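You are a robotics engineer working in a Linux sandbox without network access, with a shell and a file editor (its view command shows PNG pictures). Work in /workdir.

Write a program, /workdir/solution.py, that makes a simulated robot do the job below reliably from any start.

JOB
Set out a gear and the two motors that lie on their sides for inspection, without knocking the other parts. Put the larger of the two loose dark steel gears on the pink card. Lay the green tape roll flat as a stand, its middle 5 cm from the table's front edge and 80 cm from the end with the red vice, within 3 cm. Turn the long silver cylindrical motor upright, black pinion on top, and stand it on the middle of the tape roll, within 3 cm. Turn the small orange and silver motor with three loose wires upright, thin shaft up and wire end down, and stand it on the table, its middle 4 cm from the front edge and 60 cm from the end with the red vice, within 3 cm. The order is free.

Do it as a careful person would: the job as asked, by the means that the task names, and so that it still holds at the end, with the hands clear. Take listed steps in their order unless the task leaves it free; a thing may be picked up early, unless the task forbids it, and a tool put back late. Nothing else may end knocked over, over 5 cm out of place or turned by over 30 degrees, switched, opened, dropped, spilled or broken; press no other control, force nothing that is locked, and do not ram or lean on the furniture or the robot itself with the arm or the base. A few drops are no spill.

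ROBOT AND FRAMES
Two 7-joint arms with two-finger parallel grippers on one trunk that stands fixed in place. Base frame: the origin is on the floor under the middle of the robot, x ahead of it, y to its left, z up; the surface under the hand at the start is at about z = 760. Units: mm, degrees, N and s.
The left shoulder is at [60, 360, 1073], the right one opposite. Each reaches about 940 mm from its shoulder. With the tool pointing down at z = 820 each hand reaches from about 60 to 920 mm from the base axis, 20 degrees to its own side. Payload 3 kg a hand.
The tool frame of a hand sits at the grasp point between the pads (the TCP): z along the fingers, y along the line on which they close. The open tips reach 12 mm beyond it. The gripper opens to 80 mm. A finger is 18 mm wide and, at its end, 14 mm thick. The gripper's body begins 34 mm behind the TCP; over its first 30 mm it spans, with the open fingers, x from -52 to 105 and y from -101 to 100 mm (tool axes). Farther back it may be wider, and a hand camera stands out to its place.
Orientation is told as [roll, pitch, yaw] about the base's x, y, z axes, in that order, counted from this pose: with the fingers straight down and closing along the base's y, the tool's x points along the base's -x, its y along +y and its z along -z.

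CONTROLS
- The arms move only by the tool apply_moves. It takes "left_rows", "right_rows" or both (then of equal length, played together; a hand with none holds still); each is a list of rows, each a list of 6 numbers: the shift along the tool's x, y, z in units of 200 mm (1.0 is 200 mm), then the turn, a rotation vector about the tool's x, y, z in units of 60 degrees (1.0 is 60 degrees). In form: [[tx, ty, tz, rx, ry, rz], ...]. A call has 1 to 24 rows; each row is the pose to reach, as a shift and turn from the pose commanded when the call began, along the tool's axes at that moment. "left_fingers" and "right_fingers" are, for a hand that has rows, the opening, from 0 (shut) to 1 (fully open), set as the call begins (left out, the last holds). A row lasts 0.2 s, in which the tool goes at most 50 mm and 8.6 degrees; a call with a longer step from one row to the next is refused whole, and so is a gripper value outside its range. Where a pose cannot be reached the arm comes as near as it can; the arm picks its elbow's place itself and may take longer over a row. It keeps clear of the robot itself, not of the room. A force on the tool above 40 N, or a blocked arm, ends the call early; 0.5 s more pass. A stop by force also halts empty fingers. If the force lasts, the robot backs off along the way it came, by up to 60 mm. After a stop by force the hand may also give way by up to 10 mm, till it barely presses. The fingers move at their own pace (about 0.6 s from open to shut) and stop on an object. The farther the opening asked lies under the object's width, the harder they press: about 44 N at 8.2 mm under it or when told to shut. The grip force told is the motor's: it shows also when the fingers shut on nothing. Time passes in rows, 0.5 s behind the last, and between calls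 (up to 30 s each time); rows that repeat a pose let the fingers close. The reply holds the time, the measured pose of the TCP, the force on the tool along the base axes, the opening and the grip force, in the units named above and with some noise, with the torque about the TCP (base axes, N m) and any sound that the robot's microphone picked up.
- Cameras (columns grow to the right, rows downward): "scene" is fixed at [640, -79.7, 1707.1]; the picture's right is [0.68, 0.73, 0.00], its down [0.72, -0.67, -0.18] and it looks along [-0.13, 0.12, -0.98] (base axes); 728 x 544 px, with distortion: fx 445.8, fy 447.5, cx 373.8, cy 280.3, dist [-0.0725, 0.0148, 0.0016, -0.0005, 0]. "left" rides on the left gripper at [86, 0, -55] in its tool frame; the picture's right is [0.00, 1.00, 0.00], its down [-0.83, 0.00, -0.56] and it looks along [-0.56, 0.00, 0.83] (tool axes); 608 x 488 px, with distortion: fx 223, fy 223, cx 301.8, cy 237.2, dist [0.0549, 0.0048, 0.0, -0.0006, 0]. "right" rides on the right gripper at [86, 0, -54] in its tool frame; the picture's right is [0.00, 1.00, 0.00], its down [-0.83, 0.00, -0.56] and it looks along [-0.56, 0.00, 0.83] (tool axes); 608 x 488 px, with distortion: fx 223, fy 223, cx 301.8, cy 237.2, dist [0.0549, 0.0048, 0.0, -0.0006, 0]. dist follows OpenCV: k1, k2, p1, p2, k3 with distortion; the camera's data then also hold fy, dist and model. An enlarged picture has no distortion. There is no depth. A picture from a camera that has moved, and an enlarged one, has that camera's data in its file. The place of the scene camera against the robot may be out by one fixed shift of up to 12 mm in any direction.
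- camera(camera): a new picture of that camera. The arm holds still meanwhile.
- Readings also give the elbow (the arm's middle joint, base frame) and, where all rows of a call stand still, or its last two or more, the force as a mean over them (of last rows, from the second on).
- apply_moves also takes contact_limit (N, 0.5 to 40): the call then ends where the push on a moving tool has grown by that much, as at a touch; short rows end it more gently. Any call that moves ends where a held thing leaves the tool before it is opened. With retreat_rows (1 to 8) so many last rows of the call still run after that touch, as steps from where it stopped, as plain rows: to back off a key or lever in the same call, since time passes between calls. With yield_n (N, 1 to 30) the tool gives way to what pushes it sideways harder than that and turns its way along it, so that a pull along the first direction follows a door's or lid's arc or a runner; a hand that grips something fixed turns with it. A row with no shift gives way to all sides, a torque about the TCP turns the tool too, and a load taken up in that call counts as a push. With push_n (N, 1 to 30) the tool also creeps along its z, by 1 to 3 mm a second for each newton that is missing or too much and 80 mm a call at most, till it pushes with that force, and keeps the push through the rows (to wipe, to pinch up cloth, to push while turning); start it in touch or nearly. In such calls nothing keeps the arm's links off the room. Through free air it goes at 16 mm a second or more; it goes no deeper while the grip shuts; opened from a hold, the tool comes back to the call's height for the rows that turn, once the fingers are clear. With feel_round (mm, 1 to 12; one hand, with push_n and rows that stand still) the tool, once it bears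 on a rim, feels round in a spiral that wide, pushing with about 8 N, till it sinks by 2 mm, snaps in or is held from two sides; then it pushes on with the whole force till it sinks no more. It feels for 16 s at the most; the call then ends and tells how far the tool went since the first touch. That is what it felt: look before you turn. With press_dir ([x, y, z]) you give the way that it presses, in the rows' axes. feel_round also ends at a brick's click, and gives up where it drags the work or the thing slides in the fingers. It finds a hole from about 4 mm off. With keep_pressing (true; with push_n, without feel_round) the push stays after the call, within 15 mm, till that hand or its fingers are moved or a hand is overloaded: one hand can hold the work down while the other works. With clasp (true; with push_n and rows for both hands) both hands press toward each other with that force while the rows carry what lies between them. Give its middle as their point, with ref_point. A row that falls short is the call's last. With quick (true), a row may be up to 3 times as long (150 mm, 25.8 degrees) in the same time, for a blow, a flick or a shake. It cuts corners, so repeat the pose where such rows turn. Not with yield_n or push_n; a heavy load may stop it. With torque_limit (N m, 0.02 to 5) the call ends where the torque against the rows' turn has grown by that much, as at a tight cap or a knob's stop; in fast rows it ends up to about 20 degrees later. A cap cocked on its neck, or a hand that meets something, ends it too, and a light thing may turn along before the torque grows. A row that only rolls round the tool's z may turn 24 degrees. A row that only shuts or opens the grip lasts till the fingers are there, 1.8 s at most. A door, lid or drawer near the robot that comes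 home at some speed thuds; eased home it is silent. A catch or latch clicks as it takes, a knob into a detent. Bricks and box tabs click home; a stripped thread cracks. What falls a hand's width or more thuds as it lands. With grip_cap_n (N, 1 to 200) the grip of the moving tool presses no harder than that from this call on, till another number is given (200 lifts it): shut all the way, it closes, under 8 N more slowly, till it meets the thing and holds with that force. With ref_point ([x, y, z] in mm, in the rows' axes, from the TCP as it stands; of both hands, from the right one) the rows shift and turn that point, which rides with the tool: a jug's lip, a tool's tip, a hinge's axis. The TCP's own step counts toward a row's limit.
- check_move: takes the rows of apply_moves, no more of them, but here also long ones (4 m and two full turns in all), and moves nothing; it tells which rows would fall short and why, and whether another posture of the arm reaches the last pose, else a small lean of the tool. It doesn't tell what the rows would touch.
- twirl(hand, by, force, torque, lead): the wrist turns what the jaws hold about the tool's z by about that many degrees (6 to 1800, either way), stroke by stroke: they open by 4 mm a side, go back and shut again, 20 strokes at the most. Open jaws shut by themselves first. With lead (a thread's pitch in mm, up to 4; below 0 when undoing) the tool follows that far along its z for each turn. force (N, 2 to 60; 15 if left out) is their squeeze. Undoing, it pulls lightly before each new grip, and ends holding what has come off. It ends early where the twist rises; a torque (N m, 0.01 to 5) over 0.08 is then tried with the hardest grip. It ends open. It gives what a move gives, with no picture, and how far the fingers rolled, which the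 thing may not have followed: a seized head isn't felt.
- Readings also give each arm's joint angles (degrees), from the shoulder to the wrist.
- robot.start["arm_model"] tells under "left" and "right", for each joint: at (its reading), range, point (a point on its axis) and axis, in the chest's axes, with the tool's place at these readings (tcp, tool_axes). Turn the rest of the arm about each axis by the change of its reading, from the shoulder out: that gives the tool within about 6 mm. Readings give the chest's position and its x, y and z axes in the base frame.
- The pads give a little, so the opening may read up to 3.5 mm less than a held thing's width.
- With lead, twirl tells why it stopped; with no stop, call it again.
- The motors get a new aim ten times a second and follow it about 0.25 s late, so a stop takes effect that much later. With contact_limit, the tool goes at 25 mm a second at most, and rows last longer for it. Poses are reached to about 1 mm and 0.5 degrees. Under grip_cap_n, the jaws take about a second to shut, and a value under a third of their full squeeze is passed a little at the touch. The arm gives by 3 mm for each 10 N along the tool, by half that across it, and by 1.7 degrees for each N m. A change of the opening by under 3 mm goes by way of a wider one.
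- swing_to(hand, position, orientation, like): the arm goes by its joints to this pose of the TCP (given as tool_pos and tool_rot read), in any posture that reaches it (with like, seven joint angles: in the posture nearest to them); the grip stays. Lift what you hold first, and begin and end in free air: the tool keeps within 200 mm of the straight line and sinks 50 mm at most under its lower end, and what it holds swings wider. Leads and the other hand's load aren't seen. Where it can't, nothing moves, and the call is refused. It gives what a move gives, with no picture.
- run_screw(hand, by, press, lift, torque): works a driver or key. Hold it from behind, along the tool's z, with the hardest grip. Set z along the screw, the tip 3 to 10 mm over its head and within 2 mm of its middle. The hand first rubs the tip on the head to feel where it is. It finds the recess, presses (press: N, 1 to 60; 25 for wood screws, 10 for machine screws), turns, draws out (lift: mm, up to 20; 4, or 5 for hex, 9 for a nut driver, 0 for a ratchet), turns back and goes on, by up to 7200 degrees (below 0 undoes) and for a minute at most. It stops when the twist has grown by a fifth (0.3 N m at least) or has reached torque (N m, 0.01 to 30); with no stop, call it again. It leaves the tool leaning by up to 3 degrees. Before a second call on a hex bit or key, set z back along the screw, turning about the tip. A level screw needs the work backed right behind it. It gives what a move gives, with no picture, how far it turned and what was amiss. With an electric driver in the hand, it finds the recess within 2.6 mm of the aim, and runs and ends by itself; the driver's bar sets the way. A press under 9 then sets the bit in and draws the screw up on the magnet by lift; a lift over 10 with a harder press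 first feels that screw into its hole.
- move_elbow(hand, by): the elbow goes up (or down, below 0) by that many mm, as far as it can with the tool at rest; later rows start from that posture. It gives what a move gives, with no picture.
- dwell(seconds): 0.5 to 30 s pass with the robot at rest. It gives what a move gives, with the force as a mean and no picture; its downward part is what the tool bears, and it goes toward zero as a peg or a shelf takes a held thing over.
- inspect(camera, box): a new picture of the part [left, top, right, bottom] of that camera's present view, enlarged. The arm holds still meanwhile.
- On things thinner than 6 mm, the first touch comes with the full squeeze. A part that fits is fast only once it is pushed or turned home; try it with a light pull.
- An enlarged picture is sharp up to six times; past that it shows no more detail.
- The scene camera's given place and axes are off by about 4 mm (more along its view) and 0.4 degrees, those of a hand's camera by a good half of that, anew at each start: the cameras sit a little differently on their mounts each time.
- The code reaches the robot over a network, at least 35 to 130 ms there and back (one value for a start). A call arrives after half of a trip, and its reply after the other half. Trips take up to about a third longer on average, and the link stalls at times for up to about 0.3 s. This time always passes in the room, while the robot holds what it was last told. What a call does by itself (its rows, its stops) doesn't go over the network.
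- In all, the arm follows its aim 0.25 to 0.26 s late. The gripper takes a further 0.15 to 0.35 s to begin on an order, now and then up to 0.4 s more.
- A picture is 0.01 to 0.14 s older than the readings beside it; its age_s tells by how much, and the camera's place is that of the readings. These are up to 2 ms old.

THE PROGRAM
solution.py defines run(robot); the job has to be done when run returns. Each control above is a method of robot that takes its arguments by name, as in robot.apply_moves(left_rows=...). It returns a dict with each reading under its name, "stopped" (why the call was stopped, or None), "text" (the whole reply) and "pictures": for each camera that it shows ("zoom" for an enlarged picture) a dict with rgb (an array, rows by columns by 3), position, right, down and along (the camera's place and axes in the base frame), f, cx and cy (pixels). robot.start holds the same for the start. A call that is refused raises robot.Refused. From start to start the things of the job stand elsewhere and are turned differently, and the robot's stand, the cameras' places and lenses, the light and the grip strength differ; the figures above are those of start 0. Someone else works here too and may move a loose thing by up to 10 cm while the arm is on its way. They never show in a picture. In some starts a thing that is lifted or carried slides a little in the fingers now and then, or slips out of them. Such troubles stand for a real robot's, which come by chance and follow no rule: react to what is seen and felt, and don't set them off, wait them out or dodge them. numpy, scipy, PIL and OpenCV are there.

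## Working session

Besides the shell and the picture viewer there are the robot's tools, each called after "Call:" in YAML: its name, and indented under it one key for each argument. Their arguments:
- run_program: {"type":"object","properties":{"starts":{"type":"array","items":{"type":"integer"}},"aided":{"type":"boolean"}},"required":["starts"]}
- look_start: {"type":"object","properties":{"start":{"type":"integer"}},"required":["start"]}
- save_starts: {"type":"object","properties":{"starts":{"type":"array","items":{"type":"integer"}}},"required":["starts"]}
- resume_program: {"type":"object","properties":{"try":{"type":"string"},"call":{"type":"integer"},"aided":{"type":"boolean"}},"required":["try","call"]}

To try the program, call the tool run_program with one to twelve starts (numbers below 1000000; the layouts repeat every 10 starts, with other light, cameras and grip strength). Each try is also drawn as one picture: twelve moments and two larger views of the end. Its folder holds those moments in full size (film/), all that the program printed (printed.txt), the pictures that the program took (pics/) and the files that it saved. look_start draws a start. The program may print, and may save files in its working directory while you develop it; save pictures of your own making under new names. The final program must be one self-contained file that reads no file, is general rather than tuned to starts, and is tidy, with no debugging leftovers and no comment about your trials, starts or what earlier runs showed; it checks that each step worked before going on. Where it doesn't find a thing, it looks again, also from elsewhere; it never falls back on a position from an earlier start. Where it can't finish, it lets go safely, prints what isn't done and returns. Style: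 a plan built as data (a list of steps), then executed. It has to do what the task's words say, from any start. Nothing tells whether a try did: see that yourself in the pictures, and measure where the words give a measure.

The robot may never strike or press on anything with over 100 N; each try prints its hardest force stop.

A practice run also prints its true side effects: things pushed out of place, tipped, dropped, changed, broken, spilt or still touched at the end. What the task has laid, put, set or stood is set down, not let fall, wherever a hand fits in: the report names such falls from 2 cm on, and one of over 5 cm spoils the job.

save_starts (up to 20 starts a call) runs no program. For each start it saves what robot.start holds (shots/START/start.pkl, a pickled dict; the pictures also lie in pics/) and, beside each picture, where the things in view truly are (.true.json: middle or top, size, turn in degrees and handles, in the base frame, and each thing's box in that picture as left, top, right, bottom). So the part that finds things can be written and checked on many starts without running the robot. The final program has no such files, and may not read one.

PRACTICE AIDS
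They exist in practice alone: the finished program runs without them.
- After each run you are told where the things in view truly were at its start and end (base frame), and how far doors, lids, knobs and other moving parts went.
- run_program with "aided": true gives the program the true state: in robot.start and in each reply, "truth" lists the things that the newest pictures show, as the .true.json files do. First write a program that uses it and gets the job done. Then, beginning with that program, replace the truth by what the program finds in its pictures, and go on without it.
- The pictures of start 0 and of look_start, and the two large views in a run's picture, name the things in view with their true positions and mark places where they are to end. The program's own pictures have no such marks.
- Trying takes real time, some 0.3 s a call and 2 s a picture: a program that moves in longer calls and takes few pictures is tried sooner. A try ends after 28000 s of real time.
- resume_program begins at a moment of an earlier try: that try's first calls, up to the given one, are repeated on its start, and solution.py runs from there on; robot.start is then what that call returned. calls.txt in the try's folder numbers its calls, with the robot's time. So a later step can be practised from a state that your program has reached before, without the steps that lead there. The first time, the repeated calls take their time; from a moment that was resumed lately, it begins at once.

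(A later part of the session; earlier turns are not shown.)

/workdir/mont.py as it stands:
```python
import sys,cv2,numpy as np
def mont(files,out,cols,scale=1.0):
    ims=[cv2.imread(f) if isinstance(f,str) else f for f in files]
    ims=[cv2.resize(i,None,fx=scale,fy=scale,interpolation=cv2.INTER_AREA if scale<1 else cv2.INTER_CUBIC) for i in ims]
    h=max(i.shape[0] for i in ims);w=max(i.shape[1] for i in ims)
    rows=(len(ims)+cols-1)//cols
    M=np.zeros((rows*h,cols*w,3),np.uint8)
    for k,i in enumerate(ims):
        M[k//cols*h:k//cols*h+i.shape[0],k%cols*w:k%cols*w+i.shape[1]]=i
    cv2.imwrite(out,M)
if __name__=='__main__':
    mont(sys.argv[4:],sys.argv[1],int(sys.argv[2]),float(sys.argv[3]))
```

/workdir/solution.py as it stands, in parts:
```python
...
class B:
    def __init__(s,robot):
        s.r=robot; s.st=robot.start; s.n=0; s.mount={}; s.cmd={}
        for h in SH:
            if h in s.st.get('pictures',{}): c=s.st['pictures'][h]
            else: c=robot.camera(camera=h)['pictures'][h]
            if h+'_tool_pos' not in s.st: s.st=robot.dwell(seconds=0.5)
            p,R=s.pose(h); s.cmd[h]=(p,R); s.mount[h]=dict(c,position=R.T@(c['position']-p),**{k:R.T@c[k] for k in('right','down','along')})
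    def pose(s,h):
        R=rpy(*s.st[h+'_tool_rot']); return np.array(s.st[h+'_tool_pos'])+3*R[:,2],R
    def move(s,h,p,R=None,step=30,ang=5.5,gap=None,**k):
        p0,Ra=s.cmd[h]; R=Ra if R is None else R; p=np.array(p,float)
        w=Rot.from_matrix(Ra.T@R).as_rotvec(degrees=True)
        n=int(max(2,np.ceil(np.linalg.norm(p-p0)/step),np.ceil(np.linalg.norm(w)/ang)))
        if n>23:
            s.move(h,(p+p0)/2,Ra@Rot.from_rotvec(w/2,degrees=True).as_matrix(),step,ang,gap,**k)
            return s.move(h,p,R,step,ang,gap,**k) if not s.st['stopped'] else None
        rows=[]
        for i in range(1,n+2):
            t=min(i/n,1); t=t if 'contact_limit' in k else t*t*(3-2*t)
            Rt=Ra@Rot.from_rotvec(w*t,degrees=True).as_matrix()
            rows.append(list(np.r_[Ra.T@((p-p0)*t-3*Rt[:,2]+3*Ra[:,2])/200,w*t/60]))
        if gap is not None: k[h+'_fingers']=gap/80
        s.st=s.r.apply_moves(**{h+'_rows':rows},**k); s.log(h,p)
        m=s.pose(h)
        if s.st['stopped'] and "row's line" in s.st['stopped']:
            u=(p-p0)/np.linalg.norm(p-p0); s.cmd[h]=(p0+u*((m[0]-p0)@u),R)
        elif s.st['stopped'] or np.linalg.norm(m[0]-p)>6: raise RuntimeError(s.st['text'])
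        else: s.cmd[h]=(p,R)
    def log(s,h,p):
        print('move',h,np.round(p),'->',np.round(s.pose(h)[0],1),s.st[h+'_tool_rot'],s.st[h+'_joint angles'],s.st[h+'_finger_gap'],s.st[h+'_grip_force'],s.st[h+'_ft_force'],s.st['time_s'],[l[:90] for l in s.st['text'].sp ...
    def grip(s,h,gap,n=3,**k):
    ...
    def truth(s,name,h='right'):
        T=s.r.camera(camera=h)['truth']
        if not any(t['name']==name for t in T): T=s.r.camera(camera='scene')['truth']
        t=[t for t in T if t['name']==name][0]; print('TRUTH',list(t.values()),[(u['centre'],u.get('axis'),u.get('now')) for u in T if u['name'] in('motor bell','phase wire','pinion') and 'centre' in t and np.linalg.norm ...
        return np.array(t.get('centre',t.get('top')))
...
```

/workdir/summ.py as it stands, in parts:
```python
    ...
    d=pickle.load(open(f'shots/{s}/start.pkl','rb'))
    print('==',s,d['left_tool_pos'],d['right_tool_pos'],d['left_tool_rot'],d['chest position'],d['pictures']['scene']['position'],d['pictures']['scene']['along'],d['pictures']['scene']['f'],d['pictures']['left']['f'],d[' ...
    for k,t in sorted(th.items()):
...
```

```bash
cd /workdir; r=runs/007_start2; sed "s/the force on the tool changed.*/F/" $r/printed.txt | cut -c1-200 | head -84 | awk 'NR<50 || /TRUTH|stopped/'; python3 mont.py v/a.png 4 0.8 $r/{k_held,k_up,k_set,k_after,m_held,m_over,m_over_l,m_set0,m_set1,m_set2,m_set3,m_set4}.png
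```

```text
move left [560. 250. 950.] -> [558.8 250.6 949.9] [-0.3, 45.0, 87.8] [1.9, 7.3, -2.1, 132.0, 56.1, 58.8, 49.4] 70.4 0.1 [0.6, 0.2, 0.8] 93.5 []
move left [610.  80. 866.] -> [612.   80.1 866. ] [-0.3, 44.9, 87.8] [12.3, 28.0, 7.4, 116.1, 66.6, 43.4, 52.6] 50.2 0.0 [0.1, 0.2, -0.5] 95.7 []
move left [611. 105. 800.] -> [611.1 105.8 800.6] [-0.3, 45.0, 87.8] [9.9, 35.5, 7.6, 114.6, 69.9, 42.0, 44.4] 50.2 0.0 [0.3, -0.6, 0.0] 97.0 []
move left [610.  84. 779.] -> [610.7  82.3 779.8] [-0.3, 44.9, 87.8] [11.3, 39.2, 8.9, 111.9, 71.6, 39.6, 43.8] 50.2 0.1 [0.1, 0.8, -0.4] 99.0 []
move left [610.  80. 776.] -> [610.8  80.7 775.7] [-0.3, 44.9, 87.8] [11.4, 39.8, 9.0, 111.6, 71.8, 39.4, 43.6] 50.2 0.2 [-0.3, 0.2, -0.3] 101.0 []
move left [0] -> [610.9  80.7 775.7] [-0.3, 44.9, 87.8] [11.4, 39.8, 9.0, 111.6, 71.8, 39.4, 43.6] 27.2 25.5 [0.7, 0.9, -1.0] 102.7 []
TRUTH ['brushless motor', [610.0, 62.0, 775.0], [30.0, 30.0, 8.0], 177.0, 92, [760.0, 790.0]] [([611.0, 79.0, 774.0], [0.05, 1.0, -0.03], -0.4), ([572.0, 70.0, 765.0], None, None), ([572.0, 65.0, 766.
move left [610.  80. 806.] -> [610.7  80.6 807.3] [-0.3, 44.9, 87.8] [11.5, 35.5, 8.7, 113.6, 70.1, 40.6, 46.6] 27.2 26.2 [-0.4, -0.8, -1.2] 104.2 []
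TRUTH ['brushless motor', [610.0, 62.0, 806.0], [30.0, 30.0, 8.0], 177.0, 92, [791.0, 821.0]] [([611.0, 79.0, 806.0], [0.05, 1.0, -0.03], -0.3), ([572.0, 69.0, 795.0], None, None), ([572.0, 65.0, 797.
move left [540.  80. 807.] -> [540.   79.1 807.5] [0.3, 10.1, 0.1] [30.8, 29.3, -1.4, 118.3, 8.2, 41.7, 23.1] 27.4 26.1 [0.1, -0.2, -1.8] 108.4 []
TRUTH ['brushless motor', [525.0, 79.0, 796.0], [30.0, 30.0, 8.0], 90.0, 57, [781.0, 811.0]] [([540.0, 79.0, 805.0], [0.84, 0.0, 0.54], -0.3), ([536.0, 117.0, 791.0], None, None), ([531.0, 117.0, 789.
move left [540.  80. 807.] -> [539.8  79.9 807.4] [0.0, -45.1, 0.0] [89.8, 51.3, -50.4, 141.5, 3.4, -25.5, 57.9] 27.4 25.5 [-0.1, 0.5, -1.4] 111.2 []
TRUTH ['brushless motor', [541.0, 80.0, 788.0], [30.0, 30.0, 8.0], 91.0, 2, [783.0, 793.0]] [([542.0, 80.0, 805.0], [0.04, 0.0, 1.0], -0.6), ([552.0, 118.0, 794.0], None, None), ([550.0, 118.0, 789.0]
move left [540.  80. 790.] -> [539.6  80.8 791.3] [0.0, -45.1, 0.0] [88.4, 53.8, -48.5, 140.4, 4.2, -26.8, 58.7] 27.4 26.3 [0.1, 1.1, -1.1] 112.6 []
move left [540.  80. 774.] -> [539.7  80.4 784.2] [-0.1, -45.1, 0.0] [87.9, 54.9, -47.7, 139.7, 4.7, -27.2, 59.1] 27.4 25.6 [0.0, 0.1, 0.3] 115.1 ['stopped in row 10 (left hand): F
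move left [55] -> [539.7  80.4 784.2] [-0.1, -45.1, 0.0] [87.9, 54.9, -47.7, 139.7, 4.7, -27.2, 59.1] 55.0 0.1 [-0.2, 0.1, 0.0] 116.5 []
TRUTH ['brushless motor', [542.0, 76.0, 764.0], [30.0, 30.0, 8.0], 88.0, 0, [760.0, 768.0]] [([542.0, 76.0, 782.0], [0.0, 0.0, 1.0], -0.9), ([554.0, 114.0, 770.0], None, None), ([553.0, 113.0, 765.0],
move left [508.  80. 816.] -> [508.2  79.3 815.8] [-0.1, -45.1, 0.0] [95.8, 49.2, -51.8, 146.4, 6.9, -25.6, 57.1] 55.0 0.1 [0.1, -0.3, -0.5] 117.8 []
move left [508.  80. 866.] -> [506.5  79.5 867.3] [0.0, -45.0, -0.1] [102.9, 41.4, -59.9, 149.8, 7.1, -20.6, 52.0] 55.0 0.2 [-0.3, -0.1, -1.0] 119.0 []
TRUTH ['brushless motor', [542.0, 76.0, 764.0], [30.0, 30.0, 8.0], 88.0, 0, [760.0, 768.0]] [([542.0, 76.0, 782.0], [0.0, 0.0, 1.0], -0.9), ([554.0, 114.0, 770.0], None, None), ([553.0, 113.0, 765.0],
move left [520. 200. 950.] -> [519.2 198.5 950.1] [-0.1, -0.1, -0.1] [95.6, -2.1, -76.3, 138.4, -2.9, 42.0, 21.4] 55.0 0.1 [0.5, 0.4, -0.8] 121.8 []
move left [550. 120. 880.] -> [549.7 119.7 880. ] [0.0, -24.9, -90.2] [60.3, 19.3, -38.0, 130.0, 60.3, 40.3, -114.8] 55.0 0.1 [0.2, 0.2, -0.1] 125.9 []
move right [ 630. -331.  869.] -> [ 631.2 -331.4  868.8] [-0.2, 45.1, 0.6] [18.1, 51.0, -22.6, 74.2, 14.3, 103.4, -7.2] 58.1 0.1 [1.0, 0.1, -0.5] 128.5 []
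move right [ 655. -331.  804.] -> [ 655.6 -329.3  803.2] [-0.2, 45.1, 0.7] [14.6, 62.9, -20.1, 61.9, 15.7, 103.3, -6.1] 58.1 0.0 [-0.3, -0.5, -0.5] 129.9 []
move right [ 634. -331.  783.] -> [ 633.6 -330.3  782.4] [-0.2, 45.0, 0.6] [16.3, 59.9, -20.2, 71.2, 15.6, 97.3, -6.9] 58.1 0.0 [-0.5, 0.0, 0.2] 131.8 []
move right [ 630. -331.  779.] -> [ 629.8 -330.2  779.2] [-0.2, 45.0, 0.6] [16.5, 59.5, -20.1, 72.5, 15.6, 96.4, -7.0] 58.1 0.0 [-0.2, -0.3, -0.3] 133.8 []
move right [0] -> [ 629.8 -330.1  779.2] [-0.2, 45.0, 0.6] [16.5, 59.4, -20.1, 72.6, 15.7, 96.4, -7.0] 37.1 25.8 [-0.1, -0.1, -1.0] 135.4 []
TRUTH ['brushed motor', [629.0, -330.0, 779.0], [37.0, 37.0, 61.0], 91.0, 90, [760.0, 797.0]] []
move right [ 630. -331.  809.] -> [ 629.3 -331.   809.4] [-0.2, 45.0, 0.7] [18.0, 56.4, -22.2, 74.0, 16.0, 98.5, -7.7] 37.1 25.9 [0.3, 0.0, -2.7] 136.7 []
move right [ 550. -220.  827.] -> [ 549.9 -219.1  826. ] [-0.4, -44.8, 0.3] [106.0, 71.9, -66.8, 138.9, 142.2, 29.0, -66.2] 37.1 26.1 [0.8, 0.0, -2.4] 141.9 []
TRUTH ['brushed motor', [550.0, -219.0, 825.0], [37.0, 37.0, 61.0], 90.0, 0, [795.0, 856.0]] []
move right [ 550. -120.  822.] -> [ 549.8 -118.8  822.4] [0.0, -45.0, -0.1] [106.7, 67.7, -61.5, 128.0, 133.7, 14.7, -55.3] 37.1 26.1 [-0.2, -0.7, -2.5] 143.6 []
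move right [ 550. -120.  815.] -> [ 549.8 -119.1  815. ] [0.0, -45.0, -0.2] [106.5, 68.9, -61.0, 127.5, 134.8, 15.1, -55.4] 37.1 25.8 [-1.1, 0.3, -2.4] 144.9 []
move right [ 550. -120.  799.] -> [ 549.8 -119.   805.2] [0.0, -45.1, -0.1] [106.2, 70.6, -60.3, 126.8, 136.3, 15.5, -55.4] 37.1 25.7 [-0.2, 0.2, -0.8] 148.3 ['stopped in row 14 (right hand): F
move right [60] -> [ 549.8 -119.   805.2] [0.0, -45.1, -0.1] [106.2, 70.6, -60.3, 126.8, 136.3, 15.5, -55.4] 59.7 0.1 [0.2, -0.4, -0.7] 149.7 []
TRUTH ['brushed motor', [551.0, -119.0, 804.0], [37.0, 37.0, 61.0], 90.0, 0, [774.0, 835.0]] [([551.0, -119.0, 841.0], [0.0, 0.0, 1.0], 0.0)]
TRUTH ['insulating tape', [550.0, -120.0, 769.0], [62.0, 62.0, 19.0], -173.0, 0, [760.0, 779.0]] []
move right [0] -> [ 549.8 -119.   805.2] [0.0, -45.1, -0.1] [106.3, 70.6, -60.3, 126.8, 136.3, 15.5, -55.4] 36.9 25.4 [-0.8, 0.0, 0.0] 151.5 []
move right [ 550. -120.  822.] -> [ 550.2 -119.7  822. ] [0.0, -45.0, -0.1] [106.7, 68.1, -61.6, 128.0, 133.8, 15.0, -55.2] 36.9 25.5 [-0.3, 0.3, -2.9] 152.7 []
move right [ 550. -117.  822.] -> [ 549.7 -116.3  821.1] [0.0, -45.0, -0.1] [106.7, 67.9, -61.3, 127.6, 133.5, 14.5, -54.8] 36.9 26.0 [0.0, -0.1, -2.4] 153.9 []
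move right [ 550. -117.  815.] -> [ 550.2 -116.4  814.3] [0.0, -45.0, -0.1] [106.5, 69.1, -60.8, 127.2, 134.5, 14.9, -54.8] 36.9 25.9 [0.3, 0.0, -1.6] 155.0 []
move right [ 550. -117.  799.] -> [ 549.5 -117.   805.3] [0.0, -45.1, -0.1] [106.4, 70.6, -60.3, 126.7, 136.0, 15.4, -54.9] 36.9 26.1 [-0.2, -0.1, -0.2] 158.3 ['stopped in row 14 (right hand): F
move right [60] -> [ 549.5 -117.   805.3] [0.0, -45.1, -0.1] [106.4, 70.6, -60.3, 126.7, 136.0, 15.4, -54.9] 59.9 0.1 [0.6, -0.8, -0.7] 159.9 []
TRUTH ['brushed motor', [550.0, -117.0, 804.0], [37.0, 37.0, 61.0], 90.0, 0, [774.0, 835.0]] [([550.0, -117.0, 841.0], [0.0, 0.0, 1.0], 0.0)]
TRUTH ['insulating tape', [550.0, -121.0, 769.0], [62.0, 62.0, 19.0], -173.0, 0, [760.0, 779.0]] []
move right [0] -> [ 549.5 -116.9  805.3] [0.0, -45.1, -0.1] [106.4, 70.6, -60.3, 126.7, 136.0, 15.3, -54.9] 36.9 25.8 [-0.4, 0.3, 0.4] 161.7 []
move right [ 550. -117.  822.] -> [ 549.4 -115.7  821.8] [0.0, -45.1, -0.1] [106.9, 67.9, -61.4, 127.7, 133.3, 14.5, -54.6] 36.9 25.6 [0.1, -0.6, -1.7] 162.9 []
move right [ 554. -120.  822.] -> [ 554.7 -118.8  822.5] [0.0, -45.1, -0.1] [106.1, 68.2, -61.6, 127.4, 133.1, 15.0, -54.7] 36.9 26.1 [-0.5, 0.7, -2.0] 164.1 []
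move right [ 554. -120.  815.] -> [ 553.3 -119.6  815.6] [0.0, -45.1, -0.1] [106.2, 69.4, -61.2, 127.2, 134.4, 15.5, -54.9] 36.9 26.1 [-0.3, 0.3, -2.4] 165.2 []
move right [ 554. -120.  799.] -> [ 554.3 -119.9  805.3] [0.0, -45.1, -0.1] [105.8, 71.1, -60.5, 126.4, 135.8, 15.9, -54.9] 36.9 26.4 [-0.4, -0.3, -1.0] 168.7 ['stopped in row 14 (right hand): F
TRUTH ['brushed motor', [554.0, -119.0, 804.0], [37.0, 37.0, 61.0], 90.0, 0, [774.0, 835.0]] [([554.0, -119.0, 841.0], [0.0, 0.0, 1.0], -0.0)]
TRUTH ['insulating tape', [550.0, -120.0, 769.0], [62.0, 62.0, 19.0], -173.0, 0, [760.0, 779.0]] []
move right [ 550. -114.  799.] -> [ 549.8 -113.2  810.4] [0.0, -45.1, -0.1] [106.5, 69.9, -60.4, 126.6, 134.5, 14.8, -54.0] 37.0 26.1 [0.4, -0.4, -1.7] 177.8 ['stopped in row 8 (right hand): F
TRUTH ['brushed motor', [551.0, -121.0, 806.0], [37.0, 37.0, 61.0], 87.0, 13, [771.0, 841.0]] [([553.0, -129.0, 842.0], [0.04, -0.21, 0.98], -0.0)]
TRUTH ['insulating tape', [550.0, -120.0, 769.0], [62.0, 62.0, 19.0], -173.0, 0, [760.0, 779.0]] []
move right [ 558. -120.  799.] -> [ 558.9 -119.7  813.2] [0.2, -45.0, -0.2] [105.4, 70.2, -61.2, 126.5, 134.2, 16.1, -54.5] 37.0 26.1 [-0.2, 0.2, -2.1] 186.0 ['stopped in row 4 (right hand): F
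TRUTH ['brushed motor', [560.0, -115.0, 804.0], [37.0, 37.0, 61.0], 90.0, 0, [774.0, 835.0]] [([560.0, -115.0, 841.0], [0.0, 0.0, 1.0], -0.0)]
TRUTH ['insulating tape', [553.0, -116.0, 769.0], [62.0, 62.0, 19.0], -170.0, 0, [760.0, 779.0]] []
move right [ 550. -108.  799.] -> [ 550.4 -107.2  818.1] [0.3, -45.0, -0.3] [106.7, 68.5, -60.8, 126.5, 132.6, 14.0, -53.0] 37.0 26.3 [0.9, -0.9, 0.8] 194.0 ['stopped in row 2 (right hand): F
TRUTH ['brushed motor', [553.0, -113.0, 806.0], [37.0, 37.0, 61.0], 72.0, 17, [769.0, 843.0]] [([559.0, -122.0, 841.0], [0.17, -0.25, 0.95], -0.0)]
TRUTH ['insulating tape', [553.0, -117.0, 769.0], [62.0, 62.0, 19.0], -170.0, 0, [760.0, 779.0]] []
```

View /workdir/v/a.png

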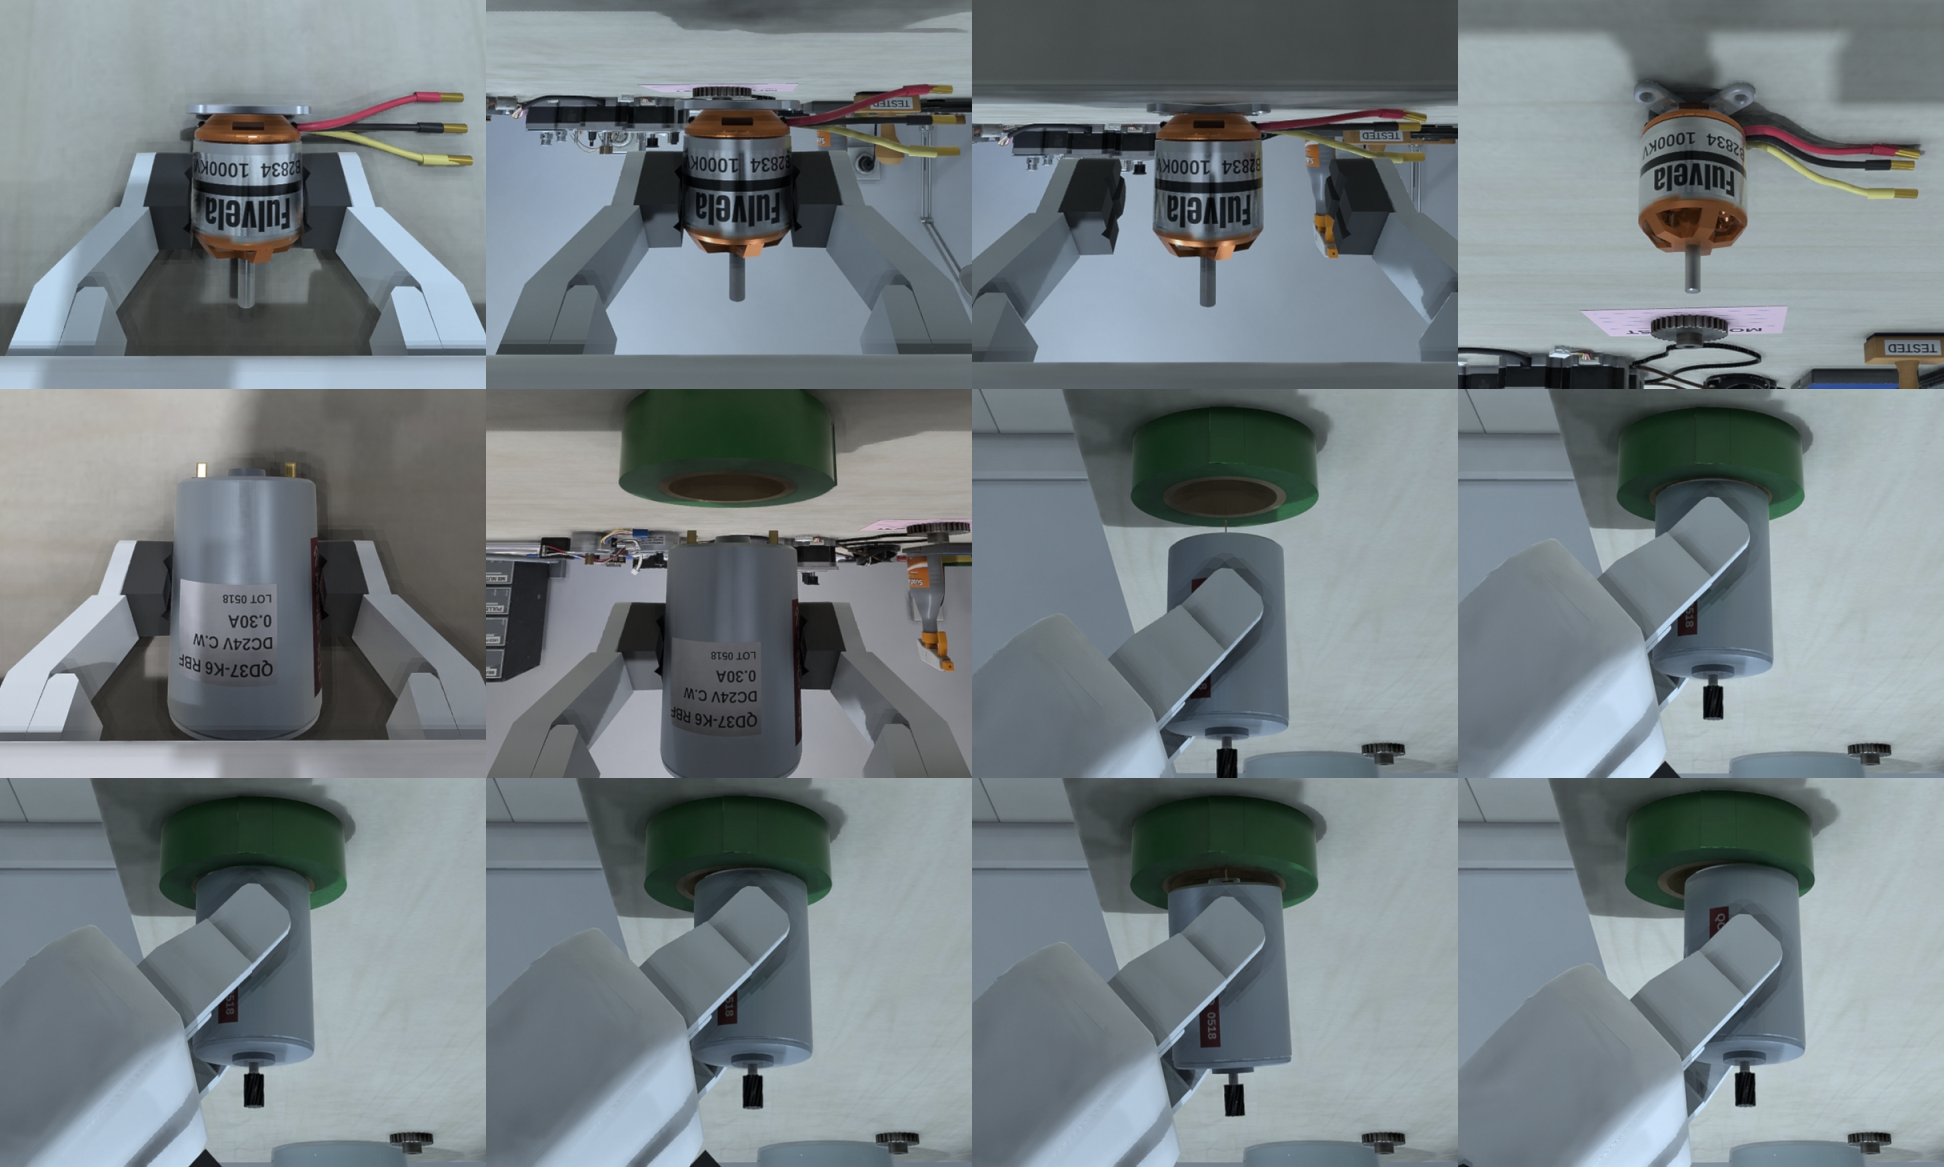

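```bash
cd /workdir; cat > meas.py <<'E'
import pickle,cv2,numpy as np
from mont import mont
def rect(pic,O,U,V,ur,vr,sc,step=10):
    u=np.arange(ur[0],ur[1],1/sc);v=np.arange(vr[0],vr[1],1/sc)
    P=np.array(O)+u[None,:,None]*np.array(U)+v[:,None,None]*np.array(V)
    d=P-pic['position']; z=d@pic['along']
    im=cv2.remap(pic['rgb'][...,::-1].copy(),(d@pic['right']/z*pic['f']+pic['cx']).astype('f4'),(d@pic['down']/z*pic['f']+pic['cy']).astype('f4'),cv2.INTER_CUBIC)
    o=im.copy()
    for a in range(int(np.ceil(ur[0]/step))*step,ur[1],step):
        x=int((a-ur[0])*sc); cv2.line(o,(x,0),(x,9999),(0,255,255),1); cv2.putText(im,str(a),(x+2,12),0,.4,(0,0,255));cv2.putText(o,str(a),(x+2,12),0,.4,(0,0,255))
    for a in range(int(np.ceil(vr[0]/step))*step,vr[1],step):
        y=int((a-vr[0])*sc); cv2.line(o,(0,y),(9999,y),(0,255,255),1); cv2.putText(im,str(a),(2,y-2),0,.4,(0,0,255));cv2.putText(o,str(a),(2,y-2),0,.4,(0,0,255))
    return cv2.addWeighted(im,.7,o,.3,0)
if __name__=='__main__':
    L=lambda n:pickle.load(open('runs/003_start9/'+n+'.pkl','rb'))
    a=rect(L('g_side'),[502,-150.9+15,1000.4-3],[-1,0,0],[0,0,1],(-70,120),(-20,150),4)
    b=rect(L('g_front'),[498.6,-148.8+12,999.8-3],[-1,0,0],[0,0,1],(-120,120),(-20,150),4)
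    mont([a,b],'v/a.png',2)
E
python3 meas.py; python3 - <<'E'
import cv2,numpy as np
from mont import mont
mont([cv2.imread(f'shots/{s}/pics/000_{h}.png')[285:385,150:460] for s in range(6) for h in('left','right')],'v/b.png',3,2)
E
```

```text
(no output)
```

View /workdir/v/a.png

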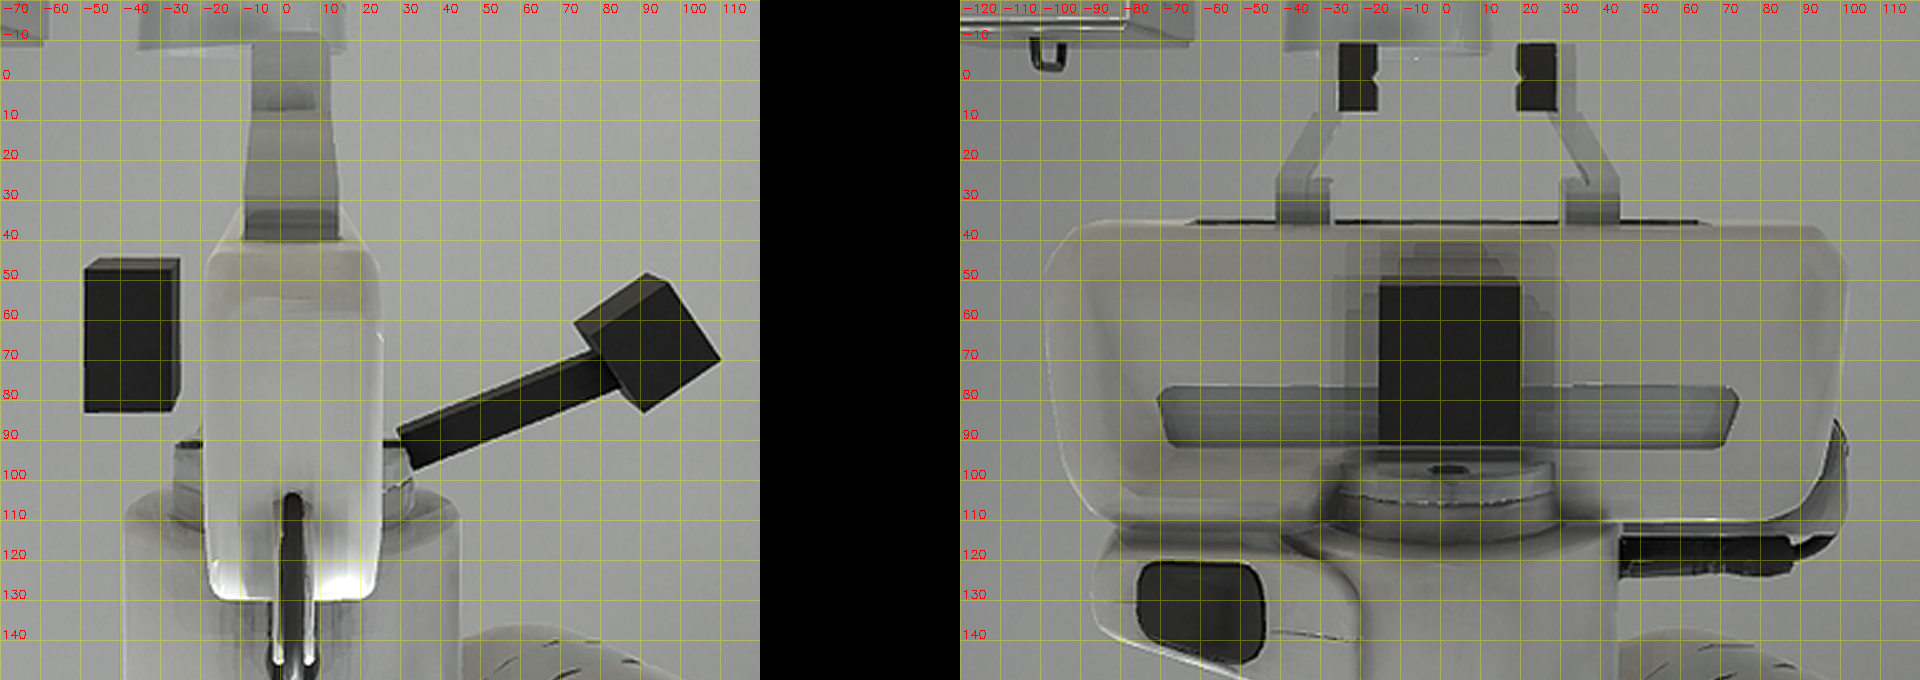

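View /workdir/v/b.png

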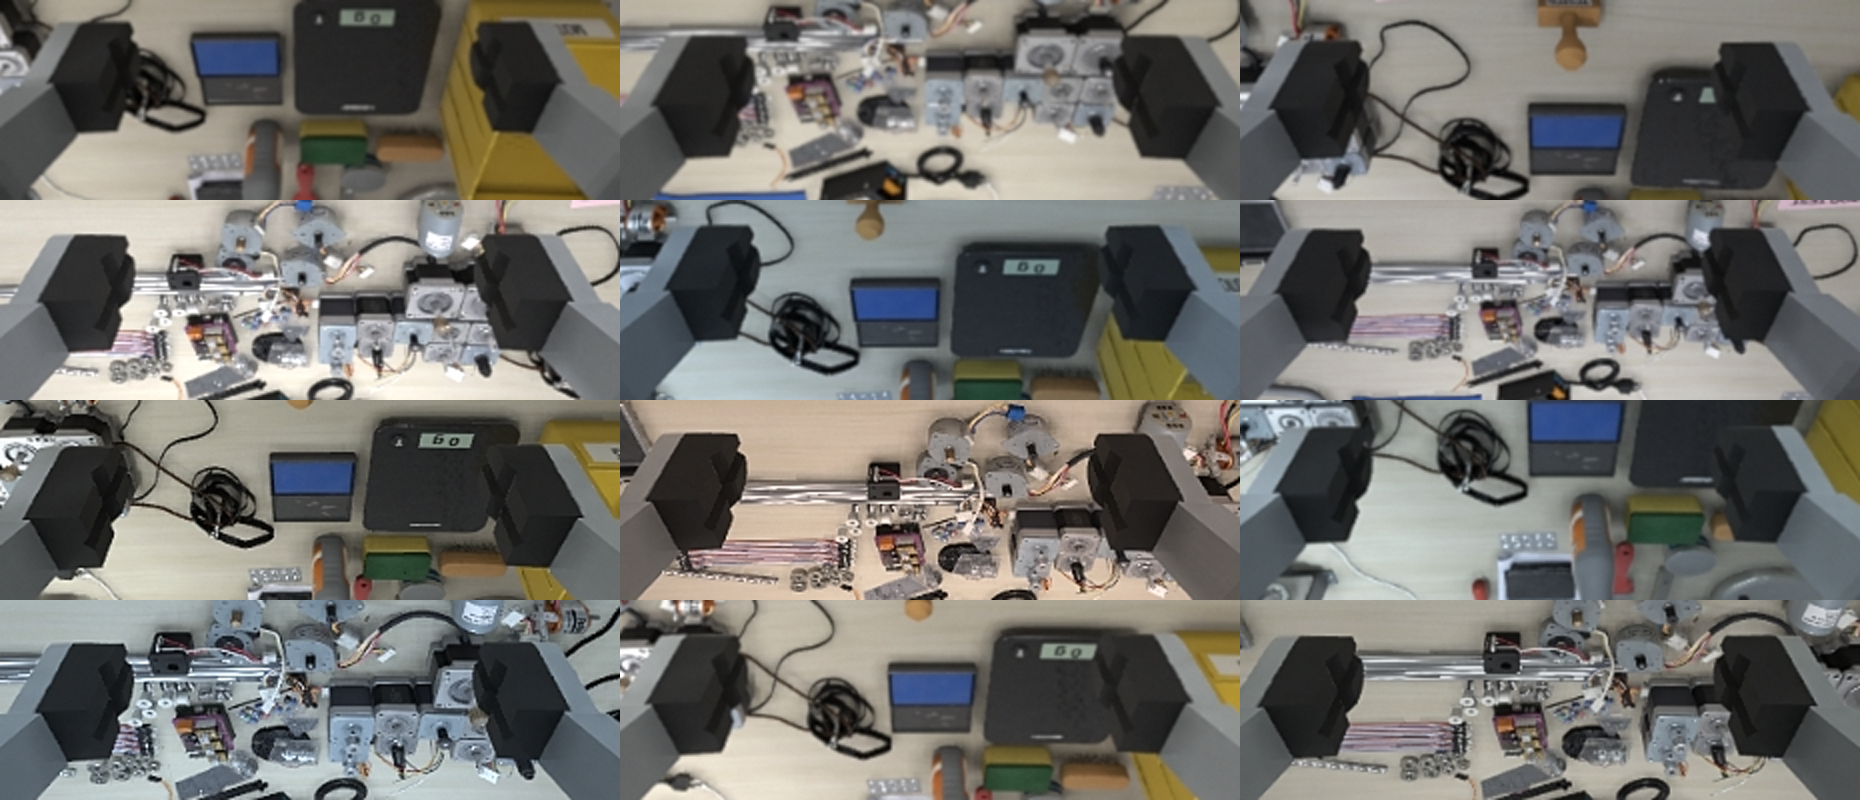

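```bash
cd /workdir; cat > base2.py <<'E'
import numpy as np, cv2, pickle
from scipy.spatial.transform import Rotation as Rot
R0=np.diag([-1.,1,-1]); UP=np.array([0,0,1.,0,0,0])
def axes(q): return Rot.from_euler('xyz',q[3:],degrees=True).as_matrix()@R0
def pose(p,pitch=0,yaw=0,roll=0): return np.array([*p,roll,pitch,yaw],float)
def back(q,d): return np.r_[q[:3]-d*axes(q)[:,2],q[3:]]
def proj(pic,P):
    d=np.array(P)-pic['position']; x=d@pic['right']/(d@pic['along']); y=d@pic['down']/(d@pic['along'])
    k=pic.get('dist',[0,0]); r=x*x+y*y; g=1+k[0]*r+k[1]*r*r
    return pic['f']*x*g+pic['cx'],pic['f']*y*g+pic['cy']
SH={'left':np.array([60,360,1073.]),'right':np.array([60,-360,1073.])}
def stretch(h,q):
    z=axes(q)[:,2]; f=q[:3]-210*z-SH[h]; a=f@z; return np.hypot(a,np.sqrt(f@f-a*a)-88)
NAMES=dict(gear='large spur gear',tape='insulating tape',card='index card',long='brushed motor',small='brushless motor')
class Lost(Exception): pass
class B:
    def __init__(s,robot):
        s.r=robot; s.st=robot.start; s.n=0; s.mount={}; s.cmd={}; s.T={}; s.held=None
        if 'left_tool_pos' not in s.st: s.st=robot.dwell(seconds=0.5)
        for h in SH:
            c=robot.camera(camera=h)['pictures'][h]
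            q=s.pose(h); s.cmd[h]=q; R=axes(q); s.mount[h]=dict(c,position=R.T@(c['position']-q[:3]),**{k:R.T@c[k] for k in('right','down','along')})
        o=robot.camera(camera='scene'); s.scene=o['pictures']['scene']; s.note(robot.start); s.note(o)
    def note(s,o):
        L=o.get('truth',[])
        for k,n in NAMES.items():
            for t in L:
                if t['name']==n:
                    t=dict(t)
                    for u in L:
                        if u['name']=={'long':'pinion','small':'motor bell'}.get(k) and np.linalg.norm(np.subtract(u['centre'],t['centre']))<42: t['axis']=u['axis']; t['pivot']=u['pivot']
                    if k in s.T and k!=s.held and np.linalg.norm(np.subtract(t['centre'],s.T[k]['centre']))>4: print('MOVED',k,s.T[k],t,s.st['time_s'])
                    s.T[k]=t
        for t in L:
            if t['name']=='table front strip': s.XY=(t['top'][0]-130,t['top'][1]+880)
    def pose(s,h): return back(np.array(s.st[h+'_tool_pos']+s.st[h+'_tool_rot']),-3)
    def move(s,h,q,step=30,ang=5.5,gap=None,**k):
        q0=s.cmd[h]; q=np.array(q,float); Ra=axes(q0)
        n=int(max(2,np.ceil(np.linalg.norm((q-q0)[:3])/step),np.ceil(np.linalg.norm((q-q0)[3:])/ang)))
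        if n>24:
            s.move(h,(q+q0)/2,step,ang,gap,**k)
            return s.move(h,q,step,ang,gap,**k) if not s.st['stopped'] else None
        rows=[]
        for i in range(1,n+1):
            t=i/n; t=t if 'contact_limit' in k else t*t*(3-2*t); qt=q0+(q-q0)*t
            rows.append(list(np.r_[Ra.T@(back(qt,3)-back(q0,3))[:3]/200,Rot.from_matrix(Ra.T@axes(qt)).as_rotvec(degrees=True)/60]))
        if gap is not None: k[h+'_fingers']=gap/80
        s.st=s.r.apply_moves(**{h+'_rows':rows},**k); s.log(h,q)
        m=s.pose(h)
        if s.st['stopped'] and "row's line" in s.st['stopped']:
            u=(q-q0)[:3]; s.cmd[h]=q0+(q-q0)*((m-q0)[:3]@u)/(u@u)
        elif s.st['stopped'] or np.linalg.norm((m-q)[:3])>6: s.cmd[h]=m; raise Lost(s.st['text'])
        else: s.cmd[h]=q
    def log(s,h,p):
        s.note(s.st); q=s.pose(h); ih=''
        if s.held:
            s.note(s.r.camera(camera=h)); t=s.T[s.held]; ih='INHAND %s %s tilt %s'%(s.held,np.round(axes(q).T@(t['centre']-q[:3]),1),t['tilt'])
        print('move',h,np.round(q,1).tolist(),s.st[h+'_joint angles'],s.st[h+'_finger_gap'],s.st[h+'_grip_force'],s.st['time_s'],ih,[l[:200] for l in s.st['text'].split('\n') if not l.startswith(('left_','right_','chest','stops so','time_s','right joints','left joints'))])
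    def grip(s,h,gap,n=3,**k):
        s.st=s.r.apply_moves(**{h+'_rows':[[0]*6]*n,h+'_fingers':gap/80},**k); s.log(h,[gap])
    def keep(s,o,key,h,tag):
        s.note(o); pic=dict(o['pictures'][key]); pic['rgb']=cv2.imencode('.png',pic['rgb'])[1]; s.n+=1
        pickle.dump(dict(pic=pic,cam=h,tag=tag,T=dict(s.T),XY=s.XY,hands={a:(s.pose(a),s.st[a+'_finger_gap']) for a in SH},held=s.held),open('d%03d_%s.pkl'%(s.n,tag),'wb'))
    def cam(s,h,tag): s.keep(s.r.camera(camera=h),h,h,tag)
    def zoom(s,h,P,size,tag):
        if h=='scene': pic=s.scene
        else: q=s.pose(h); R=axes(q); m=s.mount[h]; pic=dict(m,position=q[:3]+R@m['position'],**{k:R@m[k] for k in('right','down','along')})
        H,W=pic['rgb'].shape[:2]; P=np.array(P[:3],float)
        u,v=proj(pic,P); half=max(41,size*pic['f']/((P-pic['position'])@pic['along']))
        u=np.clip(u,half,W-half); v=np.clip(v,half,H-half)
        s.keep(s.r.inspect(camera=h,box=[int(u-half),int(v-half),int(u+half),int(v+half)]),'zoom',h,tag)
    def at(s,k): return np.array(s.T[k]['centre'])
    def look(s,h,k,tag,full=True):
        P=s.at(k); d=P-SH[h]; az=np.arctan2(d[1],d[0]); f=np.array([np.cos(az),np.sin(az),0]); l=np.array([-f[1],f[0],0])
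        for i,(bk,side) in enumerate(((70,0),(0,55),(0,-55))):
            for e in range(0,100,5):
                q=pose(P*[1,1,0]+[0,0,915]-f*(bk+e)+l*side,5-e*.4,np.degrees(az))
                if stretch(h,q)<695: break
            s.move(h,q,gap=80)
            if full: s.cam(h,'%s_%s_full%d'%(tag,k,i))
            s.zoom(h,s.at(k),70,'%s_%s_zoom%d'%(tag,k,i))
    def park(s,h):
        sg=1 if h=='left' else -1
        s.move(h,np.r_[s.cmd[h][:2],max(940,s.cmd[h][2]),s.cmd[h][3:]]); s.move(h,pose([380,sg*480,1040]),gap=80)
    def pick(s,h,k,q,gap):
        s.move(h,back(q,35)+60*UP,gap=gap); s.move(h,back(q,35)); P=s.at(k); s.zoom(h,q,55,'pre_'+k)
        if np.linalg.norm(P-s.at(k))>4: raise Lost('moved')
        s.move(h,back(q,5),step=4,contact_limit=3); s.move(h,q,step=1,contact_limit=2); s.held=k; s.grip(h,0); s.zoom(h,q,48,'grip_'+k)
        if s.st[h+'_finger_gap']<15: raise Lost('empty')
    def put(s,h,q,gap):
        k=s.held; s.zoom(h,s.cmd[h],48,'over_'+k)
        s.move(h,q-8*UP,step=1.2,contact_limit=2); s.grip(h,gap); s.held=None
        s.move(h,back(s.cmd[h],45)); s.move(h,s.cmd[h]+50*UP); s.zoom(h,q,60,'after_'+k)
E
cat base2.py > solution.py; cat >> solution.py <<'E'
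def run(robot):
    b=B(robot); X,Y=b.XY
    for h,sg in(('left',1),('right',-1)): b.park(h)
    def overview(tag):
        b.cam('scene',tag+'_scene')
        for y in(Y-450,Y-850): b.zoom('scene',[X+200,y,770],300,tag+'_tile')
    overview('first')
    for h in SH: b.cam(h,'park_'+h)
    for h,y in(('left',Y-330),('right',Y-880)):
        for i,(dx,dy) in enumerate(((130,0),(230,-60),(230,60))):
            b.move(h,pose([X+dx,y+dy,1010],10)); b.cam(h,'survey_%s%d'%(h,i))
        if h=='left':
            for i,dy in enumerate((-130,-30)): b.move(h,pose([X+200,Y+dy,1040],10)); b.cam(h,'end%d'%i)
        b.move(h,pose([X+60,y,950],10)); b.zoom(h,b.cmd[h],52,'fingers_'+h)
        b.park(h)
    def gear():
        h='left'; b.look(h,'gear','look'); g=pose([*b.at('gear')[:2],772]); b.pick(h,'gear',g,75); c=pose([*b.at('card')[:2],772])
        b.move(h,g+25*UP); b.move(h,c+25*UP); b.put(h,c,70); b.look(h,'gear','check',False); b.park(h)
    def tape():
        h='right'; b.look(h,'tape','look'); g=pose([*b.at('tape')[:2],772]); b.pick(h,'tape',g,80); c=pose([X+50,Y-800,772])
        b.move(h,g+15*UP); b.move(h,c+15*UP); b.put(h,c,80)
    def az(k):
        a=b.T[k].get('axis'); return np.degrees(np.arctan2(a[1],a[0])) if a else b.T[k]['yaw']-90
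    def long1():
        h='right'; b.look(h,'long','look'); m=b.at('long')
        g=next(q for q in [pose(m,-a,az('long')) for a in range(10,32,2)] if stretch(h,q)<705); b.pick(h,'long',g,55)
        c=pose([X+130,Y-1000,779],g[4],0); b.move(h,g+15*UP); b.move(h,np.r_[X+170,m[1],794,g[3:]]); b.move(h,c+15*UP); b.put(h,c,55)
    def small1():
        h='right'; b.look(h,'small','look'); a=np.radians(az('small')); m=b.at('small')+20*np.array([np.cos(a),np.sin(a),0]); m[2]=778
        g=next(q for q in [pose(m,-a,az('small')-90) for a in range(15,42)] if stretch(h,q)<716); b.pick(h,'small',g,62)
        c=pose([X+150,Y-740,778],g[4],-25); b.move(h,g+15*UP); b.move(h,np.r_[X+200,m[1]-30,794,g[3:]]); b.move(h,c+15*UP); b.put(h,c,62); b.park(h); overview('staged')
    def small2():
        h='left'; b.look(h,'small','look'); a=np.radians(az('small')); m=b.at('small')+18*np.array([np.cos(a),np.sin(a),0]); m[2]=776
        g=pose(m,45,az('small')); b.pick(h,'small',g,50); b.move(h,g+30*UP); c=pose([X+40,Y-600,783],-45,20)
        b.move(h,c+20*UP); b.put(h,c,55); b.look(h,'small','check',False); b.park(h)
    def long2():
        h='right'; b.look(h,'long','look'); g=pose(b.at('long'),45,az('long')); b.pick(h,'long',g,58); b.move(h,g+30*UP)
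        c=pose([*b.at('tape')[:2],806],-45,-15); b.move(h,c+[0,-90,18,0,0,0]); b.move(h,c+15*UP)
        b.move('left',pose([X+110,Y-560,900],-22,-105)); b.zoom('left',c,60,'side_long'); b.put(h,c,60); b.zoom('left',c,60,'sideafter_long'); b.park('left'); b.look(h,'long','check',False); b.park(h)
    for f in (gear,tape,long1,small1,small2,long2):
        for i in range(3):
            try: f(); break
            except Lost as e:
                print('LOST',f.__name__,e); b.held=None; h='left' if f in(gear,small2) else 'right'
                b.move(h,b.cmd[h]+80*UP); b.park(h); overview('lost')
    overview('final')
E
cp solution.py collect1.py
```

```text
(no output)
```

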